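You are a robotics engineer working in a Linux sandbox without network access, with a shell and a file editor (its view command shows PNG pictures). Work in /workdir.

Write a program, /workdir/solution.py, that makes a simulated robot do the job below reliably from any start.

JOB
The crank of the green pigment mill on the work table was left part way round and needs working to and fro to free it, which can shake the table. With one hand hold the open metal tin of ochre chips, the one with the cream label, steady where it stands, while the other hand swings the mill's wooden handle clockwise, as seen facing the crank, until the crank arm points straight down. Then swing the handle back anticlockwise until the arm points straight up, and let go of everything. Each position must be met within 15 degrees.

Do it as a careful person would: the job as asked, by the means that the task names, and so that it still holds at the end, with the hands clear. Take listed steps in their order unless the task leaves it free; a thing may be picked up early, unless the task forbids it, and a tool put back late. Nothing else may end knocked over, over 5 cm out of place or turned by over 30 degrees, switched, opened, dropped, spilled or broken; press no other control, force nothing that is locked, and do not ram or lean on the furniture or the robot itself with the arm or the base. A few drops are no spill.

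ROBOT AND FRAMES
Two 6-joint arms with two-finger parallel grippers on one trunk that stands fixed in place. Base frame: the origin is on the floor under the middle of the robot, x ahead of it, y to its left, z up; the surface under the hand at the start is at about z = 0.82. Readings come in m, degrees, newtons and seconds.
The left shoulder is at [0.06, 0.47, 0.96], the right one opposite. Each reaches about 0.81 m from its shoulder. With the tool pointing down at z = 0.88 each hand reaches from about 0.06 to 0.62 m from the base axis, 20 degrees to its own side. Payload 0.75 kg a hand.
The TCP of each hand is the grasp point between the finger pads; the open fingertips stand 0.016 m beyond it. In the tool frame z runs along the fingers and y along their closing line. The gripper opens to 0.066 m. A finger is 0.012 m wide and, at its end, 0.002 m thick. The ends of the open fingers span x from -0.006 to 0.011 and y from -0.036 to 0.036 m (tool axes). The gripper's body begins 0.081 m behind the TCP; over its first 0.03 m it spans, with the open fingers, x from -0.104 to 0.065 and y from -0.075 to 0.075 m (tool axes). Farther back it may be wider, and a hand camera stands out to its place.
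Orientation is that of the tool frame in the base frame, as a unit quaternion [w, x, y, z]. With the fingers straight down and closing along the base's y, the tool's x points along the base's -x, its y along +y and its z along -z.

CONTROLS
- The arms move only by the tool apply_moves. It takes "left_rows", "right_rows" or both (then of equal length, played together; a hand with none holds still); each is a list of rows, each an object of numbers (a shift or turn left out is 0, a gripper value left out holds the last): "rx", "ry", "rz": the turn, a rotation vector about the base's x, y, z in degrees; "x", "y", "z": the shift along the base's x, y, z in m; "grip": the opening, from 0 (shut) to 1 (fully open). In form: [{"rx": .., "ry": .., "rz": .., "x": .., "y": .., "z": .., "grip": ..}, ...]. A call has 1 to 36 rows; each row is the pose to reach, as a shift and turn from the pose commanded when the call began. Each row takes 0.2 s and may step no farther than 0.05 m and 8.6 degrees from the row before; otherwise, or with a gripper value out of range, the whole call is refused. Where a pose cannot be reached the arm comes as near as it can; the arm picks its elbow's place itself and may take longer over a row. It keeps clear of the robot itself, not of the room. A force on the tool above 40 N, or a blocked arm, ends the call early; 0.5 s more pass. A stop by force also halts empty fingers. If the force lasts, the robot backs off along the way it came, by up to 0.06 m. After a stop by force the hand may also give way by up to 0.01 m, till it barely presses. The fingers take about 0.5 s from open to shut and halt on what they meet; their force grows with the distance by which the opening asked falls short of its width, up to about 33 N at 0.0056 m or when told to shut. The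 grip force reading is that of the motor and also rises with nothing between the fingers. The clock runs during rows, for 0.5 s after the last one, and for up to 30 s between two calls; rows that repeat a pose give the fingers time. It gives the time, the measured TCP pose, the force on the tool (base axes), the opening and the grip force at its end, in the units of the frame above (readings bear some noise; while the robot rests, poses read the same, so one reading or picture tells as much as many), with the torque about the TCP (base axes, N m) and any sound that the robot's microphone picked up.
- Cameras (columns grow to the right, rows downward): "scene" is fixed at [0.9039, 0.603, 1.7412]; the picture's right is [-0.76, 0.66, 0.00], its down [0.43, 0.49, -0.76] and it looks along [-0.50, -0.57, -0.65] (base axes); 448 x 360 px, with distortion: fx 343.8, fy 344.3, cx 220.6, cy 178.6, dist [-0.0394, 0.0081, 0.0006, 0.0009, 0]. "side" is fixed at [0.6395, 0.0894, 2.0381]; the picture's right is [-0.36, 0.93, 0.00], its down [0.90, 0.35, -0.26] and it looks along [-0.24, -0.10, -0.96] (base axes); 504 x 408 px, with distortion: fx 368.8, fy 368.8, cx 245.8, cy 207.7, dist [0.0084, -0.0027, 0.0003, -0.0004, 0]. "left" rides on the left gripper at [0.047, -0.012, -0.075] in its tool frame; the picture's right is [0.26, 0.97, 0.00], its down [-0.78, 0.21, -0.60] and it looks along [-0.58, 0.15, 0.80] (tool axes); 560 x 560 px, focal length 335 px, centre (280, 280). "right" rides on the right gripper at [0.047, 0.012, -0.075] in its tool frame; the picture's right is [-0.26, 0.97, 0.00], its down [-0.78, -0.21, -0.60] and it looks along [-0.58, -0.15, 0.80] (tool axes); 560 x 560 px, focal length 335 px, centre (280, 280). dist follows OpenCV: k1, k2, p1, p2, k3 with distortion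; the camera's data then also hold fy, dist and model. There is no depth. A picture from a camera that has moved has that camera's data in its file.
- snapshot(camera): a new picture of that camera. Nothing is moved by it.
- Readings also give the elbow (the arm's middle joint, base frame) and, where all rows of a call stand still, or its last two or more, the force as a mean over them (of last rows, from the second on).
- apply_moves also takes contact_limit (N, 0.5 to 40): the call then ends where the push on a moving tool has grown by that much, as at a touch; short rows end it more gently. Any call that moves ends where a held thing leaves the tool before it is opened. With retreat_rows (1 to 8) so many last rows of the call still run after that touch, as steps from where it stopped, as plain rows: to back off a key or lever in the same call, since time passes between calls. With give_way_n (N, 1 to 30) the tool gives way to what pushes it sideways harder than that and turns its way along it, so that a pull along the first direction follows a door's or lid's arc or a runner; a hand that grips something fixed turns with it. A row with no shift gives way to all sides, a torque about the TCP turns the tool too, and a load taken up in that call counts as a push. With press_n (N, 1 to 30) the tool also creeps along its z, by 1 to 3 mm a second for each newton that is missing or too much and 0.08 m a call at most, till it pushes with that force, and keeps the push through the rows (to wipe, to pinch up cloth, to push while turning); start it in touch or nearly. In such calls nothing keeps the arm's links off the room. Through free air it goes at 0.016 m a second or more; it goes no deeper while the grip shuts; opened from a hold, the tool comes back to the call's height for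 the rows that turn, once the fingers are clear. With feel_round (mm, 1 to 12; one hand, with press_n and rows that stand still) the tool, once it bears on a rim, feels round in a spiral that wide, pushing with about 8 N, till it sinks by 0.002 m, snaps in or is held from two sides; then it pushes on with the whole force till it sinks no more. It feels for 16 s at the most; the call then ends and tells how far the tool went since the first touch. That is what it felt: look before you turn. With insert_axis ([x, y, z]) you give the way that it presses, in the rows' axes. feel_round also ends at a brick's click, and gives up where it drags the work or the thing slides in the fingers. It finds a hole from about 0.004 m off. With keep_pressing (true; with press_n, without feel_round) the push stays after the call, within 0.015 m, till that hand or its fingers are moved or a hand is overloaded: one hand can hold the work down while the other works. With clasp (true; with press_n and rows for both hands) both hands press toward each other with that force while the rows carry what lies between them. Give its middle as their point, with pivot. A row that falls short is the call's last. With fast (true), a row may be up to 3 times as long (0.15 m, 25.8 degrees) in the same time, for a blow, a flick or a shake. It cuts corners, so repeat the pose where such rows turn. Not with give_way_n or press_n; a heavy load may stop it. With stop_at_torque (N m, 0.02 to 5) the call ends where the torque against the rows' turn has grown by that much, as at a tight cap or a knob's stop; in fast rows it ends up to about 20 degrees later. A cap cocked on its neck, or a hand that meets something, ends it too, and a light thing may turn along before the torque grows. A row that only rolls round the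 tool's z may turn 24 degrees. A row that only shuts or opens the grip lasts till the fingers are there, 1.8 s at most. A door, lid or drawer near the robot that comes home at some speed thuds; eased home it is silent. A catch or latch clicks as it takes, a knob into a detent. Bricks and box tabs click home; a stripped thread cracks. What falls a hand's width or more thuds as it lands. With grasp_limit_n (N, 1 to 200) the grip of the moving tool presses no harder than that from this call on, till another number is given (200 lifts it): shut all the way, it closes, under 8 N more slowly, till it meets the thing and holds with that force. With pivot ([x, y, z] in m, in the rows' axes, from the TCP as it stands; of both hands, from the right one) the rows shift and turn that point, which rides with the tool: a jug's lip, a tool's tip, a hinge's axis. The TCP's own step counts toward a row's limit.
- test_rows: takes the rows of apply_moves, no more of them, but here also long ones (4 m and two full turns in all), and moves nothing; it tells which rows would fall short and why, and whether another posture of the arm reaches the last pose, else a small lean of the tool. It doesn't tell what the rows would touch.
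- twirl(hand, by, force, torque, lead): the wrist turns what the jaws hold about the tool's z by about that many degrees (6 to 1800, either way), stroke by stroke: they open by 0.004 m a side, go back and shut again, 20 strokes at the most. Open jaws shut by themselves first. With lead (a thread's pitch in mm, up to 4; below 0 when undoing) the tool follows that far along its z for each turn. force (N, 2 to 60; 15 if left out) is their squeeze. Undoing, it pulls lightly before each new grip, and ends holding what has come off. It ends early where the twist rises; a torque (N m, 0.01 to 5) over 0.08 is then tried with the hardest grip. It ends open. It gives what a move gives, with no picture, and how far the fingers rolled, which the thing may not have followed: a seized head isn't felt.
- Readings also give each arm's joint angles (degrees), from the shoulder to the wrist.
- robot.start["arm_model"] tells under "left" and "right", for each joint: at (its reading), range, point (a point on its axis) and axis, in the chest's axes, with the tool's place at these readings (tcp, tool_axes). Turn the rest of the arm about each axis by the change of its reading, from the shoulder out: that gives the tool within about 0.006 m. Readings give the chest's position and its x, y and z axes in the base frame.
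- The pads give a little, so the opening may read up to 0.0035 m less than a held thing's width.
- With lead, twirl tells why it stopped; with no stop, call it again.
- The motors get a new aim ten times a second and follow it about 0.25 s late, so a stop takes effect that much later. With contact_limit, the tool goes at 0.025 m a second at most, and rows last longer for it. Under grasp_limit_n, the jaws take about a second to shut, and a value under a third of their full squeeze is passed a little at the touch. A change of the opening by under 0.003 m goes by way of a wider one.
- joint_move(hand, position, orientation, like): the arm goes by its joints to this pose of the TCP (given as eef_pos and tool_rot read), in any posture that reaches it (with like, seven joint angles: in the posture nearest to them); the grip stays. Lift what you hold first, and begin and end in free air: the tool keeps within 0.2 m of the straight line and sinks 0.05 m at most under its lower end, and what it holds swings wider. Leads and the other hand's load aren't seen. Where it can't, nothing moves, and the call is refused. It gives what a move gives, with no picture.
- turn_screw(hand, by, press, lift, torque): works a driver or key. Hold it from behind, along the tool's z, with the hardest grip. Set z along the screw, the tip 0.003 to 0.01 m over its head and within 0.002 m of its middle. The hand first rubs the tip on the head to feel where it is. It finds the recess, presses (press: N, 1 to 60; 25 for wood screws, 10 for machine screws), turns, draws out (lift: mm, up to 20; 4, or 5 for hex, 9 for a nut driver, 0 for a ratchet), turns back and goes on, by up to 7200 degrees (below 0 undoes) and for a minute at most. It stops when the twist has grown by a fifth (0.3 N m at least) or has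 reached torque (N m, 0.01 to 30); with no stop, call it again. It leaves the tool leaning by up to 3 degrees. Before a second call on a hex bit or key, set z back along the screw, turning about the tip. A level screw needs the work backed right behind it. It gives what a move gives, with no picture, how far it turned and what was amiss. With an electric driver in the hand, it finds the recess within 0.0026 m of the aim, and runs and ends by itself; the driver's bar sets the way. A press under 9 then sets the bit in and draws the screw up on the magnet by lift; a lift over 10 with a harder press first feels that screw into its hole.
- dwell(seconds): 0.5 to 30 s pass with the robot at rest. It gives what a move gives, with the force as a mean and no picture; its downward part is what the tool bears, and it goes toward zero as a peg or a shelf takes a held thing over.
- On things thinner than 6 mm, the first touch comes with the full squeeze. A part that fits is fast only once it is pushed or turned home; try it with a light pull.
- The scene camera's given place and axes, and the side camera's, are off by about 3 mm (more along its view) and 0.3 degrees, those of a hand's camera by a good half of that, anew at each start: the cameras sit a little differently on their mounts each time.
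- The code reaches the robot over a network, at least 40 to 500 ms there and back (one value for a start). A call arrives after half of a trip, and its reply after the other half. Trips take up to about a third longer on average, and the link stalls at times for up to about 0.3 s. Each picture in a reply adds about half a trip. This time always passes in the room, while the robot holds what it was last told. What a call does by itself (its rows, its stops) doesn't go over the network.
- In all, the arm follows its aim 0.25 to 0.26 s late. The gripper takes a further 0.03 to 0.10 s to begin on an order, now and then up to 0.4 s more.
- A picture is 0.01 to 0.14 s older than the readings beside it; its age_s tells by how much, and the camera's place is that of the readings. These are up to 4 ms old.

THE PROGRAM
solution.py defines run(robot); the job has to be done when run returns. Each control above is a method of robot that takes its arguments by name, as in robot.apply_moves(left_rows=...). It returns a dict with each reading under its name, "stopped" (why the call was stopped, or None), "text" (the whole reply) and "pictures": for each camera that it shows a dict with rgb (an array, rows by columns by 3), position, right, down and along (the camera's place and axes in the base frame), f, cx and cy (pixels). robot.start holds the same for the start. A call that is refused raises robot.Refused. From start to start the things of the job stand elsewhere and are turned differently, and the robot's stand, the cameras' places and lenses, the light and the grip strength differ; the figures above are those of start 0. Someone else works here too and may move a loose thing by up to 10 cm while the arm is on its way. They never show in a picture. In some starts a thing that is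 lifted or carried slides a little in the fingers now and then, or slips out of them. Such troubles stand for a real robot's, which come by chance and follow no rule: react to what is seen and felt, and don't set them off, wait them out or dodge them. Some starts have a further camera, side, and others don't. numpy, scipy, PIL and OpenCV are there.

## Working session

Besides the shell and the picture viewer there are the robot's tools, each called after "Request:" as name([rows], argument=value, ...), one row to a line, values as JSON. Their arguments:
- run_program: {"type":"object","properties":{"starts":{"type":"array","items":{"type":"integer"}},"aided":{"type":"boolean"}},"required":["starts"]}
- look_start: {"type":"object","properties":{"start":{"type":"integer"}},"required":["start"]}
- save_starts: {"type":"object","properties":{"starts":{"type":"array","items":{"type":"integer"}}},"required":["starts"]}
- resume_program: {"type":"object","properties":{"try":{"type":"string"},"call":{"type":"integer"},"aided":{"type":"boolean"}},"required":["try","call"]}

Start 0 reads:
time_s: 0.0
left_eef_pos: [0.3006, 0.4696, 1.1722]
left_tool_rot: [-0.004, 0.0, 1.0, 0.001]
left_wrist_force: [-0.6, 0.4, 0.4]
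left_moment: [-0.02, 0.03, 0.01]
left_opening: 0.066
left_gripper_force: 0.1
left_joint angles: [0.1, -18.3, 0.0, 87.1, -0.1, 111.6, 0.1]
left_elbow: [0.0218, 0.4699, 1.264]
right_eef_pos: [0.2848, -0.2112, 1.1762]
right_tool_rot: [-0.003, 0.0, 1.0, -0.004]
right_wrist_force: [-0.2, -0.7, -0.7]
right_moment: [0.07, -0.01, 0.0]
right_opening: 0.066
right_gripper_force: 0.1
right_joint angles: [49.0, 1.8, 0.0, 65.0, 0.0, 113.7, 48.9]
right_elbow: [0.1048, -0.418, 1.258]
chest position: [0.0001, -0.0001, 0.96]
chest axes: [[1.0, 0.0, 0.0], [0.0, 1.0, 0.0], [0.0, 0.0, 1.0]]
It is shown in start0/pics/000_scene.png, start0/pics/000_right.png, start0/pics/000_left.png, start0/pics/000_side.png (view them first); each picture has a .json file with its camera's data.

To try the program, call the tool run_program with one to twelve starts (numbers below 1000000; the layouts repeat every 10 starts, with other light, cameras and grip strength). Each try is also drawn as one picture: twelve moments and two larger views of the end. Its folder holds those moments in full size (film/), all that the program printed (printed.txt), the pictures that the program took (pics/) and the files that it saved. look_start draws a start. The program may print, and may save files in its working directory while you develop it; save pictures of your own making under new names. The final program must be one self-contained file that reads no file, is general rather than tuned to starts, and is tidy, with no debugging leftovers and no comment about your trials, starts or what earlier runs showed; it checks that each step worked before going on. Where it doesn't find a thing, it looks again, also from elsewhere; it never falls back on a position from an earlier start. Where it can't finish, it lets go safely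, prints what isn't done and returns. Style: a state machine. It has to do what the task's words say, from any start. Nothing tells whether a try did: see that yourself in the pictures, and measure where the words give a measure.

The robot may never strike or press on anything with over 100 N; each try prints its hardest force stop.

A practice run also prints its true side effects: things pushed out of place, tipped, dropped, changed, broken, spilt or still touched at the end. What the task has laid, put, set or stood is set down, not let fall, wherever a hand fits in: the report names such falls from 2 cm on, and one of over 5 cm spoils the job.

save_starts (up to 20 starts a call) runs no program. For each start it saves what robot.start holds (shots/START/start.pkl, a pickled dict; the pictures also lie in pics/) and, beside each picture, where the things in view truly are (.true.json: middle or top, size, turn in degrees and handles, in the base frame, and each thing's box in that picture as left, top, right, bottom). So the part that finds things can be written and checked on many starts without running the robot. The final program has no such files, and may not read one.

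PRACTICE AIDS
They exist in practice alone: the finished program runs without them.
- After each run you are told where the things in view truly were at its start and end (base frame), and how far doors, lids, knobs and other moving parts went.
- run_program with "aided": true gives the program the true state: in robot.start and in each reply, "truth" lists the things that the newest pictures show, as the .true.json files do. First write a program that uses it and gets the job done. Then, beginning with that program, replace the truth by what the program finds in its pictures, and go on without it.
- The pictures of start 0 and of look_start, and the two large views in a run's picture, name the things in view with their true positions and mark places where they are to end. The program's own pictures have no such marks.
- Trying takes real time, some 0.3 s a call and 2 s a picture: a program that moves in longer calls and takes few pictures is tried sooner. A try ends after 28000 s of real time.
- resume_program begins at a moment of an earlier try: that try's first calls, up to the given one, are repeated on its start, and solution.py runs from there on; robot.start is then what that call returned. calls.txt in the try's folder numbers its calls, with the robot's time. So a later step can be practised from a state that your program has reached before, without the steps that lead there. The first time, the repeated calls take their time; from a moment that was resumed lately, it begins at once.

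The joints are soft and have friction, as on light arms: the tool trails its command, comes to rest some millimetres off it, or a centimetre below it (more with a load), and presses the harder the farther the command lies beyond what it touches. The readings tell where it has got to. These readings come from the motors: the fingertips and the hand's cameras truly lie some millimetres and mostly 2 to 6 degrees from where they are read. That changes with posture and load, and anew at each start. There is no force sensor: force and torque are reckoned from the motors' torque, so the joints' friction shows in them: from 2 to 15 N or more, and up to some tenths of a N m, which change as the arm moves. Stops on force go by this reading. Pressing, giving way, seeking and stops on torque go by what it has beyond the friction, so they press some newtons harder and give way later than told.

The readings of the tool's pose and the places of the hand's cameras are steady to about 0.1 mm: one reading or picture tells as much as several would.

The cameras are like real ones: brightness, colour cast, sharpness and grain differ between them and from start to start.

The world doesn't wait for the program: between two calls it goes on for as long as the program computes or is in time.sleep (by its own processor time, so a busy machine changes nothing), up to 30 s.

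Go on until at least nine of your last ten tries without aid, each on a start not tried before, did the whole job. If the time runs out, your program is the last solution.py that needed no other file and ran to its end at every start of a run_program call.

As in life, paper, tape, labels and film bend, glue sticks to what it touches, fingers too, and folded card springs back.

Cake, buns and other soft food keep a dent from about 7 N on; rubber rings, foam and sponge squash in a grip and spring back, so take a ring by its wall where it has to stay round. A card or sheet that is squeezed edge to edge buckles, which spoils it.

```bash
cd /workdir; ls -laR . | head -50; cat start0/pics/*.json; nproc; python3 -c "import cv2, scipy, numpy; print(cv2.__version__, scipy.__version__, numpy.__version__)"
```

```text
.:
total 16
drwxr-xr-x  4 agent agent 4096 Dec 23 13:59 .
drwxr-xr-x 22 root  root  4096 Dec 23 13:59 ..
drwxr-xr-x  2 agent agent 4096 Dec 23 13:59 pics
drwxr-xr-x  3 agent agent 4096 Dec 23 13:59 start0

./pics:
total 8
drwxr-xr-x 2 agent agent 4096 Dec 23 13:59 .
drwxr-xr-x 4 agent agent 4096 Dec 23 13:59 ..

./start0:
total 12
drwxr-xr-x 3 agent agent 4096 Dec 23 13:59 .
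drwxr-xr-x 4 agent agent 4096 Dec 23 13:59 ..
drwxr-xr-x 2 agent agent 4096 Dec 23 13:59 pics

./start0/pics:
total 1612
drwxr-xr-x 2 agent agent   4096 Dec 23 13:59 .
drwxr-xr-x 3 agent agent   4096 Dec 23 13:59 ..
-rw-r--r-- 1 agent agent    192 Jan  1  1970 000_left.json
-rw-r--r-- 1 agent agent 514943 Jan  1  1970 000_left.png
-rw-r--r-- 1 agent agent    201 Jan  1  1970 000_right.json
-rw-r--r-- 1 agent agent 476758 Jan  1  1970 000_right.png
-rw-r--r-- 1 agent agent    274 Jan  1  1970 000_scene.json
-rw-r--r-- 1 agent agent 272066 Jan  1  1970 000_scene.png
-rw-r--r-- 1 agent agent    275 Jan  1  1970 000_side.json
-rw-r--r-- 1 agent agent 354884 Jan  1  1970 000_side.png
{"position": [0.2539, 0.458, 1.2479], "right": [-0.255, 0.967, 0.004], "down": [0.7799, 0.2034, 0.5919], "along": [0.5715, 0.154, -0.806], "f": 335.1, "cx": 280.0, "cy": 280.0, "age_s": 0.124}{"position": [0.2387, -0.1969, 1.2509], "right": [0.2571, 0.9664, -0.0081], "down": [0.7785, -0.2022, 0.5942], "along": [0.5726, -0.1591, -0.8043], "f": 335.1, "cx": 280.0, "cy": 280.0, "age_s": 0.118}{"position": [0.9039, 0.603, 1.7412], "right": [-0.755, 0.6557, 0.0], "down": [0.4276, 0.4924, -0.7581], "along": [-0.4971, -0.5724, -0.6522], "f": 343.8, "cx": 220.6, "cy": 178.6, "fy": 344.3, "dist": [-0.0394, 0.0081, 0.0006, 0.0009, 0], "model": "radial", "age_s": 0.134}{"position": [0.6395, 0.0894, 2.0381], "right": [-0.3617, 0.9323, 0.0], "down": [0.8996, 0.349, -0.2627], "along": [-0.2449, -0.095, -0.9649], "f": 368.8, "cx": 245.8, "cy": 207.7, "fy": 368.8, "dist": [0.0084, -0.0027, 0.0003, -0.0004, 0], "model": "radial", "age_s": 0.121}2
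4.12.0 1.16.1 2.3.5
```

View /workdir/start0/pics/000_scene.png

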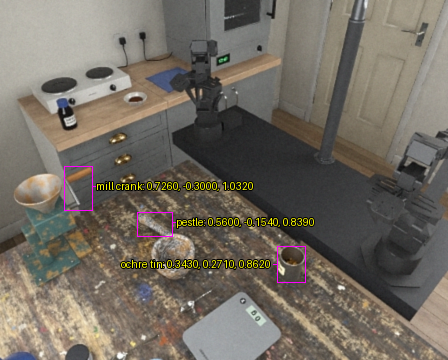

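View /workdir/start0/pics/000_side.png

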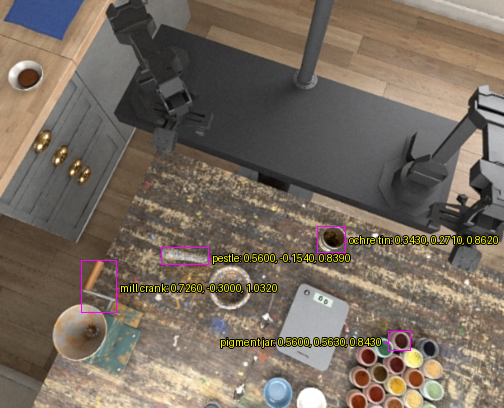

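View /workdir/start0/pics/000_left.png

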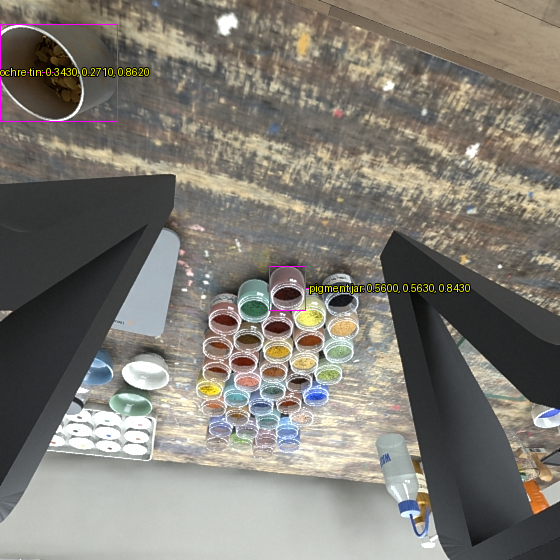

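View /workdir/start0/pics/000_right.png

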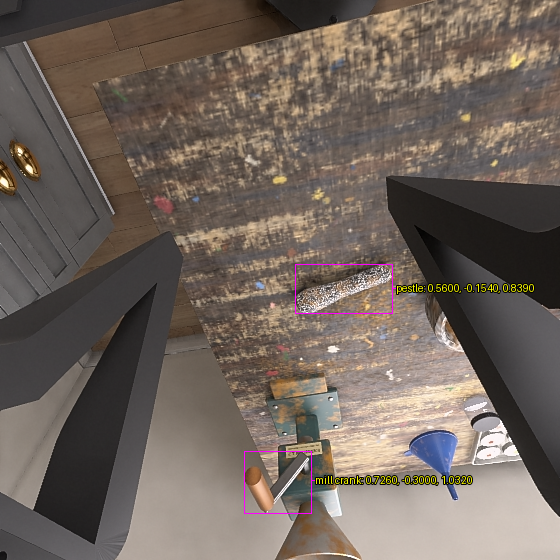

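Request:
save_starts(starts=[0,1,2,3,4,5,6,7,8,9,10,11,12,13,14,15,16,17,18,19])

```text
shots/0: start.pkl, pics/000_scene.true.json, pics/000_right.true.json, pics/000_left.true.json, pics/000_side.true.json
shots/1: start.pkl, pics/000_scene.true.json, pics/000_right.true.json, pics/000_left.true.json, pics/000_side.true.json
shots/2: start.pkl, pics/000_scene.true.json, pics/000_right.true.json, pics/000_left.true.json, pics/000_side.true.json
shots/3: start.pkl, pics/000_scene.true.json, pics/000_right.true.json, pics/000_left.true.json, pics/000_side.true.json
shots/4: start.pkl, pics/000_scene.true.json, pics/000_right.true.json, pics/000_left.true.json, pics/000_side.true.json
shots/5: start.pkl, pics/000_scene.true.json, pics/000_right.true.json, pics/000_left.true.json, pics/000_side.true.json
shots/6: start.pkl, pics/000_scene.true.json, pics/000_right.true.json, pics/000_left.true.json, pics/000_side.true.json
shots/7: start.pkl, pics/000_scene.true.json, pics/000_right.true.json, pics/000_left.true.json, pics/000_side.true.json
shots/8: start.pkl, pics/000_scene.true.json, pics/000_right.true.json, pics/000_left.true.json, pics/000_side.true.json
shots/9: start.pkl, pics/000_scene.true.json, pics/000_right.true.json, pics/000_left.true.json, pics/000_side.true.json
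shots/10: start.pkl, pics/000_scene.true.json, pics/000_right.true.json, pics/000_left.true.json, pics/000_side.true.json
shots/11: start.pkl, pics/000_scene.true.json, pics/000_right.true.json, pics/000_left.true.json, pics/000_side.true.json
shots/12: start.pkl, pics/000_scene.true.json, pics/000_right.true.json, pics/000_left.true.json, pics/000_side.true.json
shots/13: start.pkl, pics/000_scene.true.json, pics/000_right.true.json, pics/000_left.true.json, pics/000_side.true.json
shots/14: start.pkl, pics/000_scene.true.json, pics/000_right.true.json, pics/000_left.true.json, pics/000_side.true.json
shots/15: start.pkl, pics/000_scene.true.json, pics/000_right.true.json, pics/000_left.true.json, pics/000_side.true.json
shots/16: start.pkl, pics/000_scene.true.json, pics/000_right.true.json, pics/000_left.true.json, pics/000_side.true.json
shots/17: start.pkl, pics/000_scene.true.json, pics/000_right.true.json, pics/000_left.true.json, pics/000_side.true.json
shots/18: start.pkl, pics/000_scene.true.json, pics/000_right.true.json, pics/000_left.true.json, pics/000_side.true.json
shots/19: start.pkl, pics/000_scene.true.json, pics/000_right.true.json, pics/000_left.true.json, pics/000_side.true.json
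```

```bash
cd /workdir; ls shots/0/pics; for f in shots/0/pics/*.true.json; do echo $f; cat $f; echo; done; python3 -c "
import pickle,pprint
d=pickle.load(open('shots/0/start.pkl','rb'))
for k,v in d.items():
    if k!='pictures': print(k, ':', v)
for k,v in d['pictures'].items(): print(k, {a:(b if a!='rgb' else b.shape) for a,b in v.items()})
"
```

```text
000_left.json
000_left.png
000_left.true.json
000_right.json
000_right.png
000_right.true.json
000_scene.json
000_scene.png
000_scene.true.json
000_side.json
000_side.png
000_side.true.json
shots/0/pics/000_left.true.json
{"time_s": 0.0, "things": [{"name": "ochre tin", "centre": [0.343, 0.271, 0.862], "size": [0.072, 0.072, 0.085], "yaw": 39.0, "tilt": 0, "foot_top_z": [0.82, 0.905], "box": [0, 24, 117, 121]}, {"name": "mill crank", "centre": [0.726, -0.3, 1.032], "handles": [[0.703, -0.315, 1.047]], "moves": "turns", "axis": [1.0, 0.0, 0.0], "pivot": [0.783, -0.26, 0.992], "now": 45.0, "shut_open": [0.0, 360.0]}, {"name": "pigment jar", "centre": [0.56, 0.563, 0.843], "size": [0.055, 0.055, 0.047], "yaw": 85.0, "tilt": 0, "foot_top_z": [0.82, 0.867], "box": [269, 266, 305, 310]}, {"name": "pestle", "centre": [0.56, -0.154, 0.839], "size": [0.151, 0.039, 0.039], "yaw": -78.0, "tilt": 0, "foot_top_z": [0.82, 0.859], "handles": [[0.554, -0.125, 0.836]]}]}
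shots/0/pics/000_right.true.json
{"time_s": 0.0, "things": [{"name": "ochre tin", "centre": [0.343, 0.271, 0.862], "size": [0.072, 0.072, 0.085], "yaw": 39.0, "tilt": 0, "foot_top_z": [0.82, 0.905]}, {"name": "mill crank", "centre": [0.726, -0.3, 1.032], "handles": [[0.703, -0.315, 1.047]], "moves": "turns", "axis": [1.0, 0.0, 0.0], "pivot": [0.783, -0.26, 0.992], "now": 45.0, "shut_open": [0.0, 360.0], "box": [244, 451, 311, 513]}, {"name": "pigment jar", "centre": [0.56, 0.563, 0.843], "size": [0.055, 0.055, 0.047], "yaw": 85.0, "tilt": 0, "foot_top_z": [0.82, 0.867]}, {"name": "pestle", "centre": [0.56, -0.154, 0.839], "size": [0.151, 0.039, 0.039], "yaw": -78.0, "tilt": 0, "foot_top_z": [0.82, 0.859], "handles": [[0.554, -0.125, 0.836]], "box": [295, 264, 392, 313]}]}
shots/0/pics/000_scene.true.json
{"time_s": 0.0, "things": [{"name": "ochre tin", "centre": [0.343, 0.271, 0.862], "size": [0.072, 0.072, 0.085], "yaw": 39.0, "tilt": 0, "foot_top_z": [0.82, 0.905], "box": [277, 246, 305, 282]}, {"name": "mill crank", "centre": [0.726, -0.3, 1.032], "handles": [[0.703, -0.315, 1.047]], "moves": "turns", "axis": [1.0, 0.0, 0.0], "pivot": [0.783, -0.26, 0.992], "now": 45.0, "shut_open": [0.0, 360.0], "box": [64, 166, 92, 210]}, {"name": "pigment jar", "centre": [0.56, 0.563, 0.843], "size": [0.055, 0.055, 0.047], "yaw": 85.0, "tilt": 0, "foot_top_z": [0.82, 0.867]}, {"name": "pestle", "centre": [0.56, -0.154, 0.839], "size": [0.151, 0.039, 0.039], "yaw": -78.0, "tilt": 0, "foot_top_z": [0.82, 0.859], "handles": [[0.554, -0.125, 0.836]], "box": [137, 212, 172, 236]}]}
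shots/0/pics/000_side.true.json
{"time_s": 0.0, "things": [{"name": "ochre tin", "centre": [0.343, 0.271, 0.862], "size": [0.072, 0.072, 0.085], "yaw": 39.0, "tilt": 0, "foot_top_z": [0.82, 0.905], "box": [317, 226, 345, 252]}, {"name": "mill crank", "centre": [0.726, -0.3, 1.032], "handles": [[0.703, -0.315, 1.047]], "moves": "turns", "axis": [1.0, 0.0, 0.0], "pivot": [0.783, -0.26, 0.992], "now": 45.0, "shut_open": [0.0, 360.0], "box": [81, 260, 116, 312]}, {"name": "pigment jar", "centre": [0.56, 0.563, 0.843], "size": [0.055, 0.055, 0.047], "yaw": 85.0, "tilt": 0, "foot_top_z": [0.82, 0.867], "box": [388, 331, 410, 350]}, {"name": "pestle", "centre": [0.56, -0.154, 0.839], "size": [0.151, 0.039, 0.039], "yaw": -78.0, "tilt": 0, "foot_top_z": [0.82, 0.859], "handles": [[0.554, -0.125, 0.836]], "box": [161, 247, 208, 264]}]}
stopped : None
text : time_s: 0.0
left_eef_pos: [0.3006, 0.4696, 1.1722]
left_tool_rot: [-0.004, 0.0, 1.0, 0.001]
left_wrist_force: [-0.6, 0.4, 0.4]
left_moment: [-0.02, 0.03, 0.01]
left_opening: 0.066
left_gripper_force: 0.1
left_joint angles: [0.1, -18.3, 0.0, 87.1, -0.1, 111.6, 0.1]
left_elbow: [0.0218, 0.4699, 1.264]
right_eef_pos: [0.2848, -0.2112, 1.1762]
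right_tool_rot: [-0.003, 0.0, 1.0, -0.004]
right_wrist_force: [-0.2, -0.7, -0.7]
right_moment: [0.07, -0.01, 0.0]
right_opening: 0.066
right_gripper_force: 0.1
right_joint angles: [49.0, 1.8, 0.0, 65.0, 0.0, 113.7, 48.9]
right_elbow: [0.1048, -0.418, 1.258]
chest position: [0.0001, -0.0001, 0.96]
chest axes: [[1.0, 0.0, 0.0], [0.0, 1.0, 0.0], [0.0, 0.0, 1.0]]
time_s : 0.0
left_eef_pos : [0.3006, 0.4696, 1.1722]
left_tool_rot : [-0.004, 0.0, 1.0, 0.001]
left_wrist_force : [-0.6, 0.4, 0.4]
left_moment : [-0.02, 0.03, 0.01]
left_opening : 0.066
left_gripper_force : 0.1
left_joint angles : [0.1, -18.3, 0.0, 87.1, -0.1, 111.6, 0.1]
left_elbow : [0.0218, 0.4699, 1.264]
right_eef_pos : [0.2848, -0.2112, 1.1762]
right_tool_rot : [-0.003, 0.0, 1.0, -0.004]
right_wrist_force : [-0.2, -0.7, -0.7]
right_moment : [0.07, -0.01, 0.0]
right_opening : 0.066
right_gripper_force : 0.1
right_joint angles : [49.0, 1.8, 0.0, 65.0, 0.0, 113.7, 48.9]
right_elbow : [0.1048, -0.418, 1.258]
chest position : [0.0001, -0.0001, 0.96]
chest axes : [[1.0, 0.0, 0.0], [0.0, 1.0, 0.0], [0.0, 0.0, 1.0]]
arm_model : {'left': {'at': [0.13, -18.28, 0.0, 87.15, -0.08, 111.59, 0.08], 'range': [[-175.0, 175.0], [-104.0, 70.0], [0.0, 0.0], [2.0, 178.0], [-175.0, 175.0], [-105.0, 126.0], [-175.0, 175.0]], 'point': [[0.06, 0.47, -0.0481], [0.06, 0.47, 0.0], [0.06, 0.47, 0.0], [0.0224, 0.4701, 0.3035], [0.209, 0.4697, 0.3756], [0.3023, 0.4694, 0.4117], [0.3014, 0.4696, 0.307]], 'axis': [[0.0, 0.0, -1.0], [0.0023, 1.0, 0.0], [0.0, 0.0, 0.0], [0.0023, 1.0, 0.0], [-0.9327, 0.0022, -0.3605], [0.0018, 1.0, 0.0013], [0.008, -0.0013, 1.0]], 'slides': [False, False, False, False, False, False, False], 'tcp': [0.3007, 0.4697, 0.212], 'tool_axes': [[-1.0, -0.0005, 0.0072], [-0.0004, 1.0, 0.0014], [-0.0072, 0.0013, -1.0]]}, 'right':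 {'at': [49.04, 1.8, 0.0, 65.04, -0.04, 113.72, 48.95], 'range': [[-175.0, 175.0], [-104.0, 70.0], [0.0, 0.0], [2.0, 178.0], [-175.0, 175.0], [-105.0, 126.0], [-175.0, 175.0]], 'point': [[0.06, -0.47, -0.048], [0.06, -0.47, 0.0], [0.06, -0.47, 0.0], [0.1052, -0.4179, 0.298], [0.2257, -0.2791, 0.3766], [0.286, -0.2096, 0.416], [0.2854, -0.2105, 0.3112]], 'axis': [[0.0, 0.0, 1.0], [-0.7552, 0.6555, 0.0], [0.0, 0.0, 0.0], [-0.7552, 0.6555, 0.0], [0.6027, 0.6943, 0.3933], [-0.755, 0.6558, -0.0007], [-0.0059, -0.0079, -1.0]], 'slides': [False, False, False, False, False, False, False], 'tcp': [0.2849, -0.2112, 0.2162], 'tool_axes': [[-1.0, -0.0005, 0.0051], [-0.0005, 1.0, -0.0079], [-0.0051, -0.0079, -1.0]]}}
scene {'position': array([0.9039, 0.603 , 1.7412]), 'right': array([-0.755 ,  0.6557,  0.    ]), 'down': array([ 0.4276,  0.4924, -0.7581]), 'along': array([-0.4971, -0.5724, -0.6522]), 'f': 343.8, 'cx': 220.6, 'cy': 178.6, 'fy': 344.3, 'dist': array([-0.0394,  0.0081,  0.0006,  0.0009,  0.    ]), 'model': 'radial', 'age_s': 0.134, 'rgb': (360, 448, 3)}
right {'position': array([ 0.2387, -0.1969,  1.2509]), 'right': array([ 0.2571,  0.9664, -0.0081]), 'down': array([ 0.7785, -0.2022,  0.5942]), 'along': array([ 0.5726, -0.1591, -0.8043]), 'f': 335.1, 'cx': 280.0, 'cy': 280.0, 'age_s': 0.118, 'rgb': (560, 560, 3)}
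left {'position': array([0.2539, 0.458 , 1.2479]), 'right': array([-0.255,  0.967,  0.004]), 'down': array([0.7799, 0.2034, 0.5919]), 'along': array([ 0.5715,  0.154 , -0.806 ]), 'f': 335.1, 'cx': 280.0, 'cy': 280.0, 'age_s': 0.124, 'rgb': (560, 560, 3)}
side {'position': array([0.6395, 0.0894, 2.0381]), 'right': array([-0.3617,  0.9323,  0.    ]), 'down': array([ 0.8996,  0.349 , -0.2627]), 'along': array([-0.2449, -0.095 , -0.9649]), 'f': 368.8, 'cx': 245.8, 'cy': 207.7, 'fy': 368.8, 'dist': array([ 0.0084, -0.0027,  0.0003, -0.0004,  0.    ]), 'model': 'radial', 'age_s': 0.121, 'rgb': (408, 504, 3)}
```

```bash
cd /workdir; cat > summ.py <<'E'
import pickle,json,sys,os,numpy as np
for s in sorted(map(int,os.listdir('shots'))):
    d=pickle.load(open(f'shots/{s}/start.pkl','rb'))
    T={}
    for c in d['pictures']:
        for t in json.load(open(f'shots/{s}/pics/000_{c}.true.json'))['things']: T[t['name']]=t
    t=T['ochre tin'];m=T['mill crank']
    print(s,list(d['pictures']),'chest',d['chest position'],'L',d['left_eef_pos'],'R',d['right_eef_pos'])
    print('   tin',t['centre'],t['size'],t['yaw'],t['foot_top_z'],'crank',m['pivot'],m['axis'],m['handles'],m['now'],m['shut_open'])
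    print('   ',[(k,v['centre']) for k,v in T.items() if k not in('ochre tin','mill crank')], d['pictures']['scene']['position'],d['pictures']['scene']['rgb'].shape,d['pictures']['scene']['f'])
E
python3 summ.py
python3 -c "
from PIL import Image
for c in ['scene','side','left','right']:
    for k in (0,10):
        ims=[Image.open(f'shots/{s}/pics/000_{c}.png') for s in range(k,k+10)]
        w=max(i.width for i in ims);h=max(i.height for i in ims)
        M=Image.new('RGB',(w*4,h*3))
        for i,im in enumerate(ims): M.paste(im,((i%4)*w,(i//4)*h))
        M.save(f'pics/m_{c}_{k}.png')
"
```

```text
0 ['scene', 'right', 'left', 'side'] chest [0.0001, -0.0001, 0.96] L [0.3006, 0.4696, 1.1722] R [0.2848, -0.2112, 1.1762]
   tin [0.343, 0.271, 0.862] [0.072, 0.072, 0.085] 39.0 [0.82, 0.905] crank [0.783, -0.26, 0.992] [1.0, 0.0, 0.0] [[0.703, -0.315, 1.047]] 45.0 [0.0, 360.0]
    [('pigment jar', [0.56, 0.563, 0.843]), ('pestle', [0.56, -0.154, 0.839])] [0.9039 0.603  1.7412] (360, 448, 3) 343.8
1 ['scene', 'right', 'left', 'side'] chest [-0.0001, 0.0, 0.9599] L [0.3002, 0.4702, 1.1734] R [0.2874, -0.2073, 1.176]
   tin [0.442, 0.419, 0.862] [0.072, 0.072, 0.085] -6.0 [0.82, 0.905] crank [0.783, -0.26, 0.992] [1.0, 0.0, 0.0] [[0.703, -0.315, 1.047]] 45.0 [0.0, 360.0]
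    [('pigment jar', [0.56, 0.563, 0.843]), ('pestle', [0.56, -0.138, 0.839])] [ 0.1975 -0.4162  1.8628] (360, 448, 3) 328.2
2 ['scene', 'right', 'left', 'side'] chest [0.0, 0.0, 0.9599] L [0.3006, 0.4702, 1.1714] R [0.2753, -0.2226, 1.1765]
   tin [0.347, 0.208, 0.862] [0.072, 0.072, 0.085] -97.0 [0.82, 0.905] crank [0.783, -0.21, 0.992] [1.0, 0.0, 0.0] [[0.703, -0.265, 1.047]] 45.0 [0.0, 360.0]
    [('pestle', [0.47, -0.23, 0.839]), ('mortar', [0.51, -0.05, 0.865]), ('pigment jar', [0.56, 0.613, 0.843])] [1.1077 0.2522 1.7268] (360, 448, 3) 326.2
3 ['scene', 'right', 'left', 'side'] chest [0.0001, -0.0, 0.9601] L [0.3007, 0.4698, 1.1719] R [0.2533, -0.1422, 1.1758]
   tin [0.342, 0.292, 0.862] [0.072, 0.072, 0.085] 70.0 [0.82, 0.905] crank [0.783, -0.16, 0.992] [1.0, 0.0, 0.0] [[0.703, -0.215, 1.047]] 45.0 [0.0, 360.0]
    [('kitchen scale tare button', [0.526, 0.324, 0.839])] [ 0.8145 -0.3595  1.7918] (360, 448, 3) 326.1
4 ['scene', 'right', 'left', 'side'] chest [0.0, 0.0, 0.9599] L [0.3004, 0.4702, 1.173] R [0.3095, -0.3331, 1.1767]
   tin [0.285, 0.183, 0.862] [0.072, 0.072, 0.085] 98.0 [0.82, 0.905] crank [0.783, -0.36, 0.992] [1.0, 0.0, 0.0] [[0.703, -0.415, 1.047]] 45.0 [0.0, 360.0]
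    [('pestle', [0.507, -0.38, 0.839]), ('mortar', [0.547, -0.2, 0.865]), ('pigment jar', [0.594, 0.51, 0.843])] [1.2526 0.5071 2.0417] (360, 448, 3) 423.6
5 ['scene', 'right', 'left', 'side'] chest [-0.0002, 0.0, 0.96] L [0.3005, 0.4695, 1.1741] R [0.3, -0.2925, 1.1772]
   tin [0.305, 0.294, 0.862] [0.072, 0.072, 0.085] 62.0 [0.82, 0.905] crank [0.783, -0.26, 0.992] [1.0, 0.0, 0.0] [[0.703, -0.315, 1.047]] 45.0 [0.0, 360.0]
    [('pestle', [0.501, -0.28, 0.839]), ('pigment jar', [0.56, 0.563, 0.843]), ('mortar', [0.541, -0.1, 0.865])] [ 0.8271 -0.3457  1.8718] (360, 448, 3) 301.8
6 ['scene', 'right', 'left', 'side'] chest [0.0001, -0.0001, 0.9597] L [0.3005, 0.47, 1.1735] R [0.2815, -0.2159, 1.176]
   tin [0.397, 0.154, 0.862] [0.072, 0.072, 0.085] 173.0 [0.82, 0.905] crank [0.833, -0.21, 0.992] [1.0, 0.0, 0.0] [[0.753, -0.265, 1.047]] 45.0 [0.0, 360.0]
    [('pestle', [0.516, -0.23, 0.839]), ('mortar', [0.556, -0.05, 0.865])] [ 0.7912 -0.4231  1.8244] (360, 448, 3) 307.3
7 ['scene', 'right', 'left', 'side'] chest [0.0, 0.0001, 0.96] L [0.3005, 0.4695, 1.1738] R [0.3033, -0.2887, 1.177]
   tin [0.328, 0.161, 0.862] [0.072, 0.072, 0.085] -152.0 [0.82, 0.905] crank [0.783, -0.26, 0.992] [1.0, 0.0, 0.0] [[0.703, -0.315, 1.047]] 45.0 [0.0, 360.0]
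    [('pestle', [0.523, -0.28, 0.839]), ('pigment jar', [0.56, 0.563, 0.843]), ('mortar', [0.563, -0.1, 0.865])] [1.1203 0.0901 1.7583] (360, 448, 3) 326.1
8 ['scene', 'right', 'left', 'side'] chest [-0.0001, -0.0001, 0.9599] L [0.3005, 0.4701, 1.1723] R [0.2564, -0.1367, 1.1756]
   tin [0.384, 0.25, 0.862] [0.072, 0.072, 0.085] 94.0 [0.82, 0.905] crank [0.783, -0.16, 0.992] [1.0, 0.0, 0.0] [[0.703, -0.215, 1.047]] 45.0 [0.0, 360.0]
    [('kitchen scale tare button', [0.526, 0.277, 0.839])] [-0.0844 -0.3103  1.7315] (360, 448, 3) 366.6
9 ['scene', 'right', 'left', 'side'] chest [0.0, -0.0, 0.9601] L [0.3006, 0.4703, 1.1747] R [0.2889, -0.2059, 1.1765]
   tin [0.368, 0.271, 0.862] [0.072, 0.072, 0.085] -91.0 [0.82, 0.905] crank [0.833, -0.21, 0.992] [1.0, 0.0, 0.0] [[0.753, -0.265, 1.047]] 45.0 [0.0, 360.0]
    [] [1.1209 0.0615 1.7809] (360, 448, 3) 349.5
10 ['scene', 'right', 'left', 'side'] chest [0.0002, 0.0001, 0.9599] L [0.301, 0.4696, 1.1729] R [0.3032, -0.2888, 1.177]
   tin [0.343, 0.271, 0.862] [0.072, 0.072, 0.085] 39.0 [0.82, 0.905] crank [0.783, -0.26, 0.992] [1.0, 0.0, 0.0] [[0.703, -0.315, 1.047]] 45.0 [0.0, 360.0]
    [('pigment jar', [0.56, 0.563, 0.843]), ('pestle', [0.56, -0.154, 0.839])] [1.123  0.4383 1.6462] (360, 448, 3) 319.9
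11 ['scene', 'right', 'left', 'side'] chest [0.0, -0.0, 0.9601] L [0.3002, 0.4702, 1.1734] R [0.2935, -0.1992, 1.176]
   tin [0.442, 0.419, 0.862] [0.072, 0.072, 0.085] -6.0 [0.82, 0.905] crank [0.783, -0.26, 0.992] [1.0, 0.0, 0.0] [[0.703, -0.315, 1.047]] 45.0 [0.0, 360.0]
    [('pigment jar', [0.56, 0.563, 0.843]), ('pestle', [0.56, -0.138, 0.839])] [0.3719 0.8816 1.5749] (360, 448, 3) 329.6
12 ['scene', 'right', 'left', 'side'] chest [-0.0001, -0.0, 0.9602] L [0.3004, 0.4703, 1.1712] R [0.2825, -0.2137, 1.1767]
   tin [0.347, 0.208, 0.862] [0.072, 0.072, 0.085] -97.0 [0.82, 0.905] crank [0.783, -0.21, 0.992] [1.0, 0.0, 0.0] [[0.703, -0.265, 1.047]] 45.0 [0.0, 360.0]
    [('pestle', [0.47, -0.23, 0.839]), ('mortar', [0.51, -0.05, 0.865]), ('pigment jar', [0.56, 0.613, 0.843])] [ 0.8291 -0.4554  1.7526] (360, 448, 3) 325.0
13 ['scene', 'right', 'left', 'side'] chest [0.0, -0.0001, 0.96] L [0.3005, 0.47, 1.1718] R [0.3007, -0.188, 1.1759]
   tin [0.342, 0.292, 0.862] [0.072, 0.072, 0.085] 70.0 [0.82, 0.905] crank [0.783, -0.16, 0.992] [1.0, 0.0, 0.0] [[0.703, -0.215, 1.047]] 45.0 [0.0, 360.0]
    [('kitchen scale tare button', [0.526, 0.324, 0.839]), ('pestle', [0.56, -0.086, 0.839])] [ 0.9983 -0.2534  1.7228] (360, 448, 3) 353.3
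14 ['scene', 'right', 'left', 'side'] chest [0.0001, 0.0002, 0.9597] L [0.3009, 0.4702, 1.1979] R [0.2842, -0.3076, 1.2012]
   tin [0.285, 0.183, 0.862] [0.072, 0.072, 0.085] 98.0 [0.82, 0.905] crank [0.783, -0.36, 0.992] [1.0, 0.0, 0.0] [[0.703, -0.415, 1.047]] 45.0 [0.0, 360.0]
    [('pestle', [0.507, -0.38, 0.839]), ('mortar', [0.547, -0.2, 0.865]), ('pigment jar', [0.551, 0.548, 0.843])] [0.9627 0.178  1.9242] (360, 448, 3) 292.1
15 ['scene', 'right', 'left', 'side'] chest [-0.0, 0.0, 0.96] L [0.3004, 0.4695, 1.1743] R [0.3081, -0.2833, 1.1775]
   tin [0.305, 0.294, 0.862] [0.072, 0.072, 0.085] 62.0 [0.82, 0.905] crank [0.783, -0.26, 0.992] [1.0, 0.0, 0.0] [[0.703, -0.315, 1.047]] 45.0 [0.0, 360.0]
    [('pestle', [0.501, -0.28, 0.839]), ('mortar', [0.541, -0.1, 0.865]), ('pigment jar', [0.56, 0.563, 0.843])] [1.0929 0.5631 1.5773] (360, 448, 3) 329.0
16 ['scene', 'right', 'left', 'side'] chest [0.0002, -0.0001, 0.9599] L [0.3011, 0.47, 1.1737] R [0.268, -0.2323, 1.1761]
   tin [0.397, 0.154, 0.862] [0.072, 0.072, 0.085] 173.0 [0.82, 0.905] crank [0.833, -0.21, 0.992] [1.0, 0.0, 0.0] [[0.753, -0.265, 1.047]] 45.0 [0.0, 360.0]
    [('pestle', [0.516, -0.23, 0.839])] [1.3666 0.7996 1.7177] (360, 448, 3) 461.9
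17 ['scene', 'right', 'left', 'side'] chest [-0.0, 0.0, 0.9599] L [0.3003, 0.4695, 1.1734] R [0.3051, -0.2869, 1.1768]
   tin [0.328, 0.161, 0.862] [0.072, 0.072, 0.085] -152.0 [0.82, 0.905] crank [0.783, -0.26, 0.992] [1.0, 0.0, 0.0] [[0.703, -0.315, 1.047]] 45.0 [0.0, 360.0]
    [('pestle', [0.523, -0.28, 0.839]), ('pigment jar', [0.56, 0.563, 0.843]), ('mortar', [0.563, -0.1, 0.865])] [1.1469 0.5312 2.0909] (360, 448, 3) 461.9
18 ['scene', 'right', 'left', 'side'] chest [-0.0, 0.0001, 0.96] L [0.3005, 0.4702, 1.1723] R [0.3008, -0.1879, 1.1758]
   tin [0.384, 0.25, 0.862] [0.072, 0.072, 0.085] 94.0 [0.82, 0.905] crank [0.783, -0.16, 0.992] [1.0, 0.0, 0.0] [[0.703, -0.215, 1.047]] 45.0 [0.0, 360.0]
    [('pestle', [0.56, -0.133, 0.839]), ('kitchen scale tare button', [0.526, 0.276, 0.839])] [0.7525 0.676  1.7592] (360, 448, 3) 396.6
19 ['scene', 'right', 'left', 'side'] chest [-0.0001, 0.0, 0.96] L [0.3006, 0.4706, 1.1751] R [0.2759, -0.2225, 1.177]
   tin [0.368, 0.271, 0.862] [0.072, 0.072, 0.085] -91.0 [0.82, 0.905] crank [0.833, -0.21, 0.992] [1.0, 0.0, 0.0] [[0.753, -0.265, 1.047]] 45.0 [0.0, 360.0]
    [] [1.0744 0.1673 1.8203] (360, 448, 3) 329.8
```

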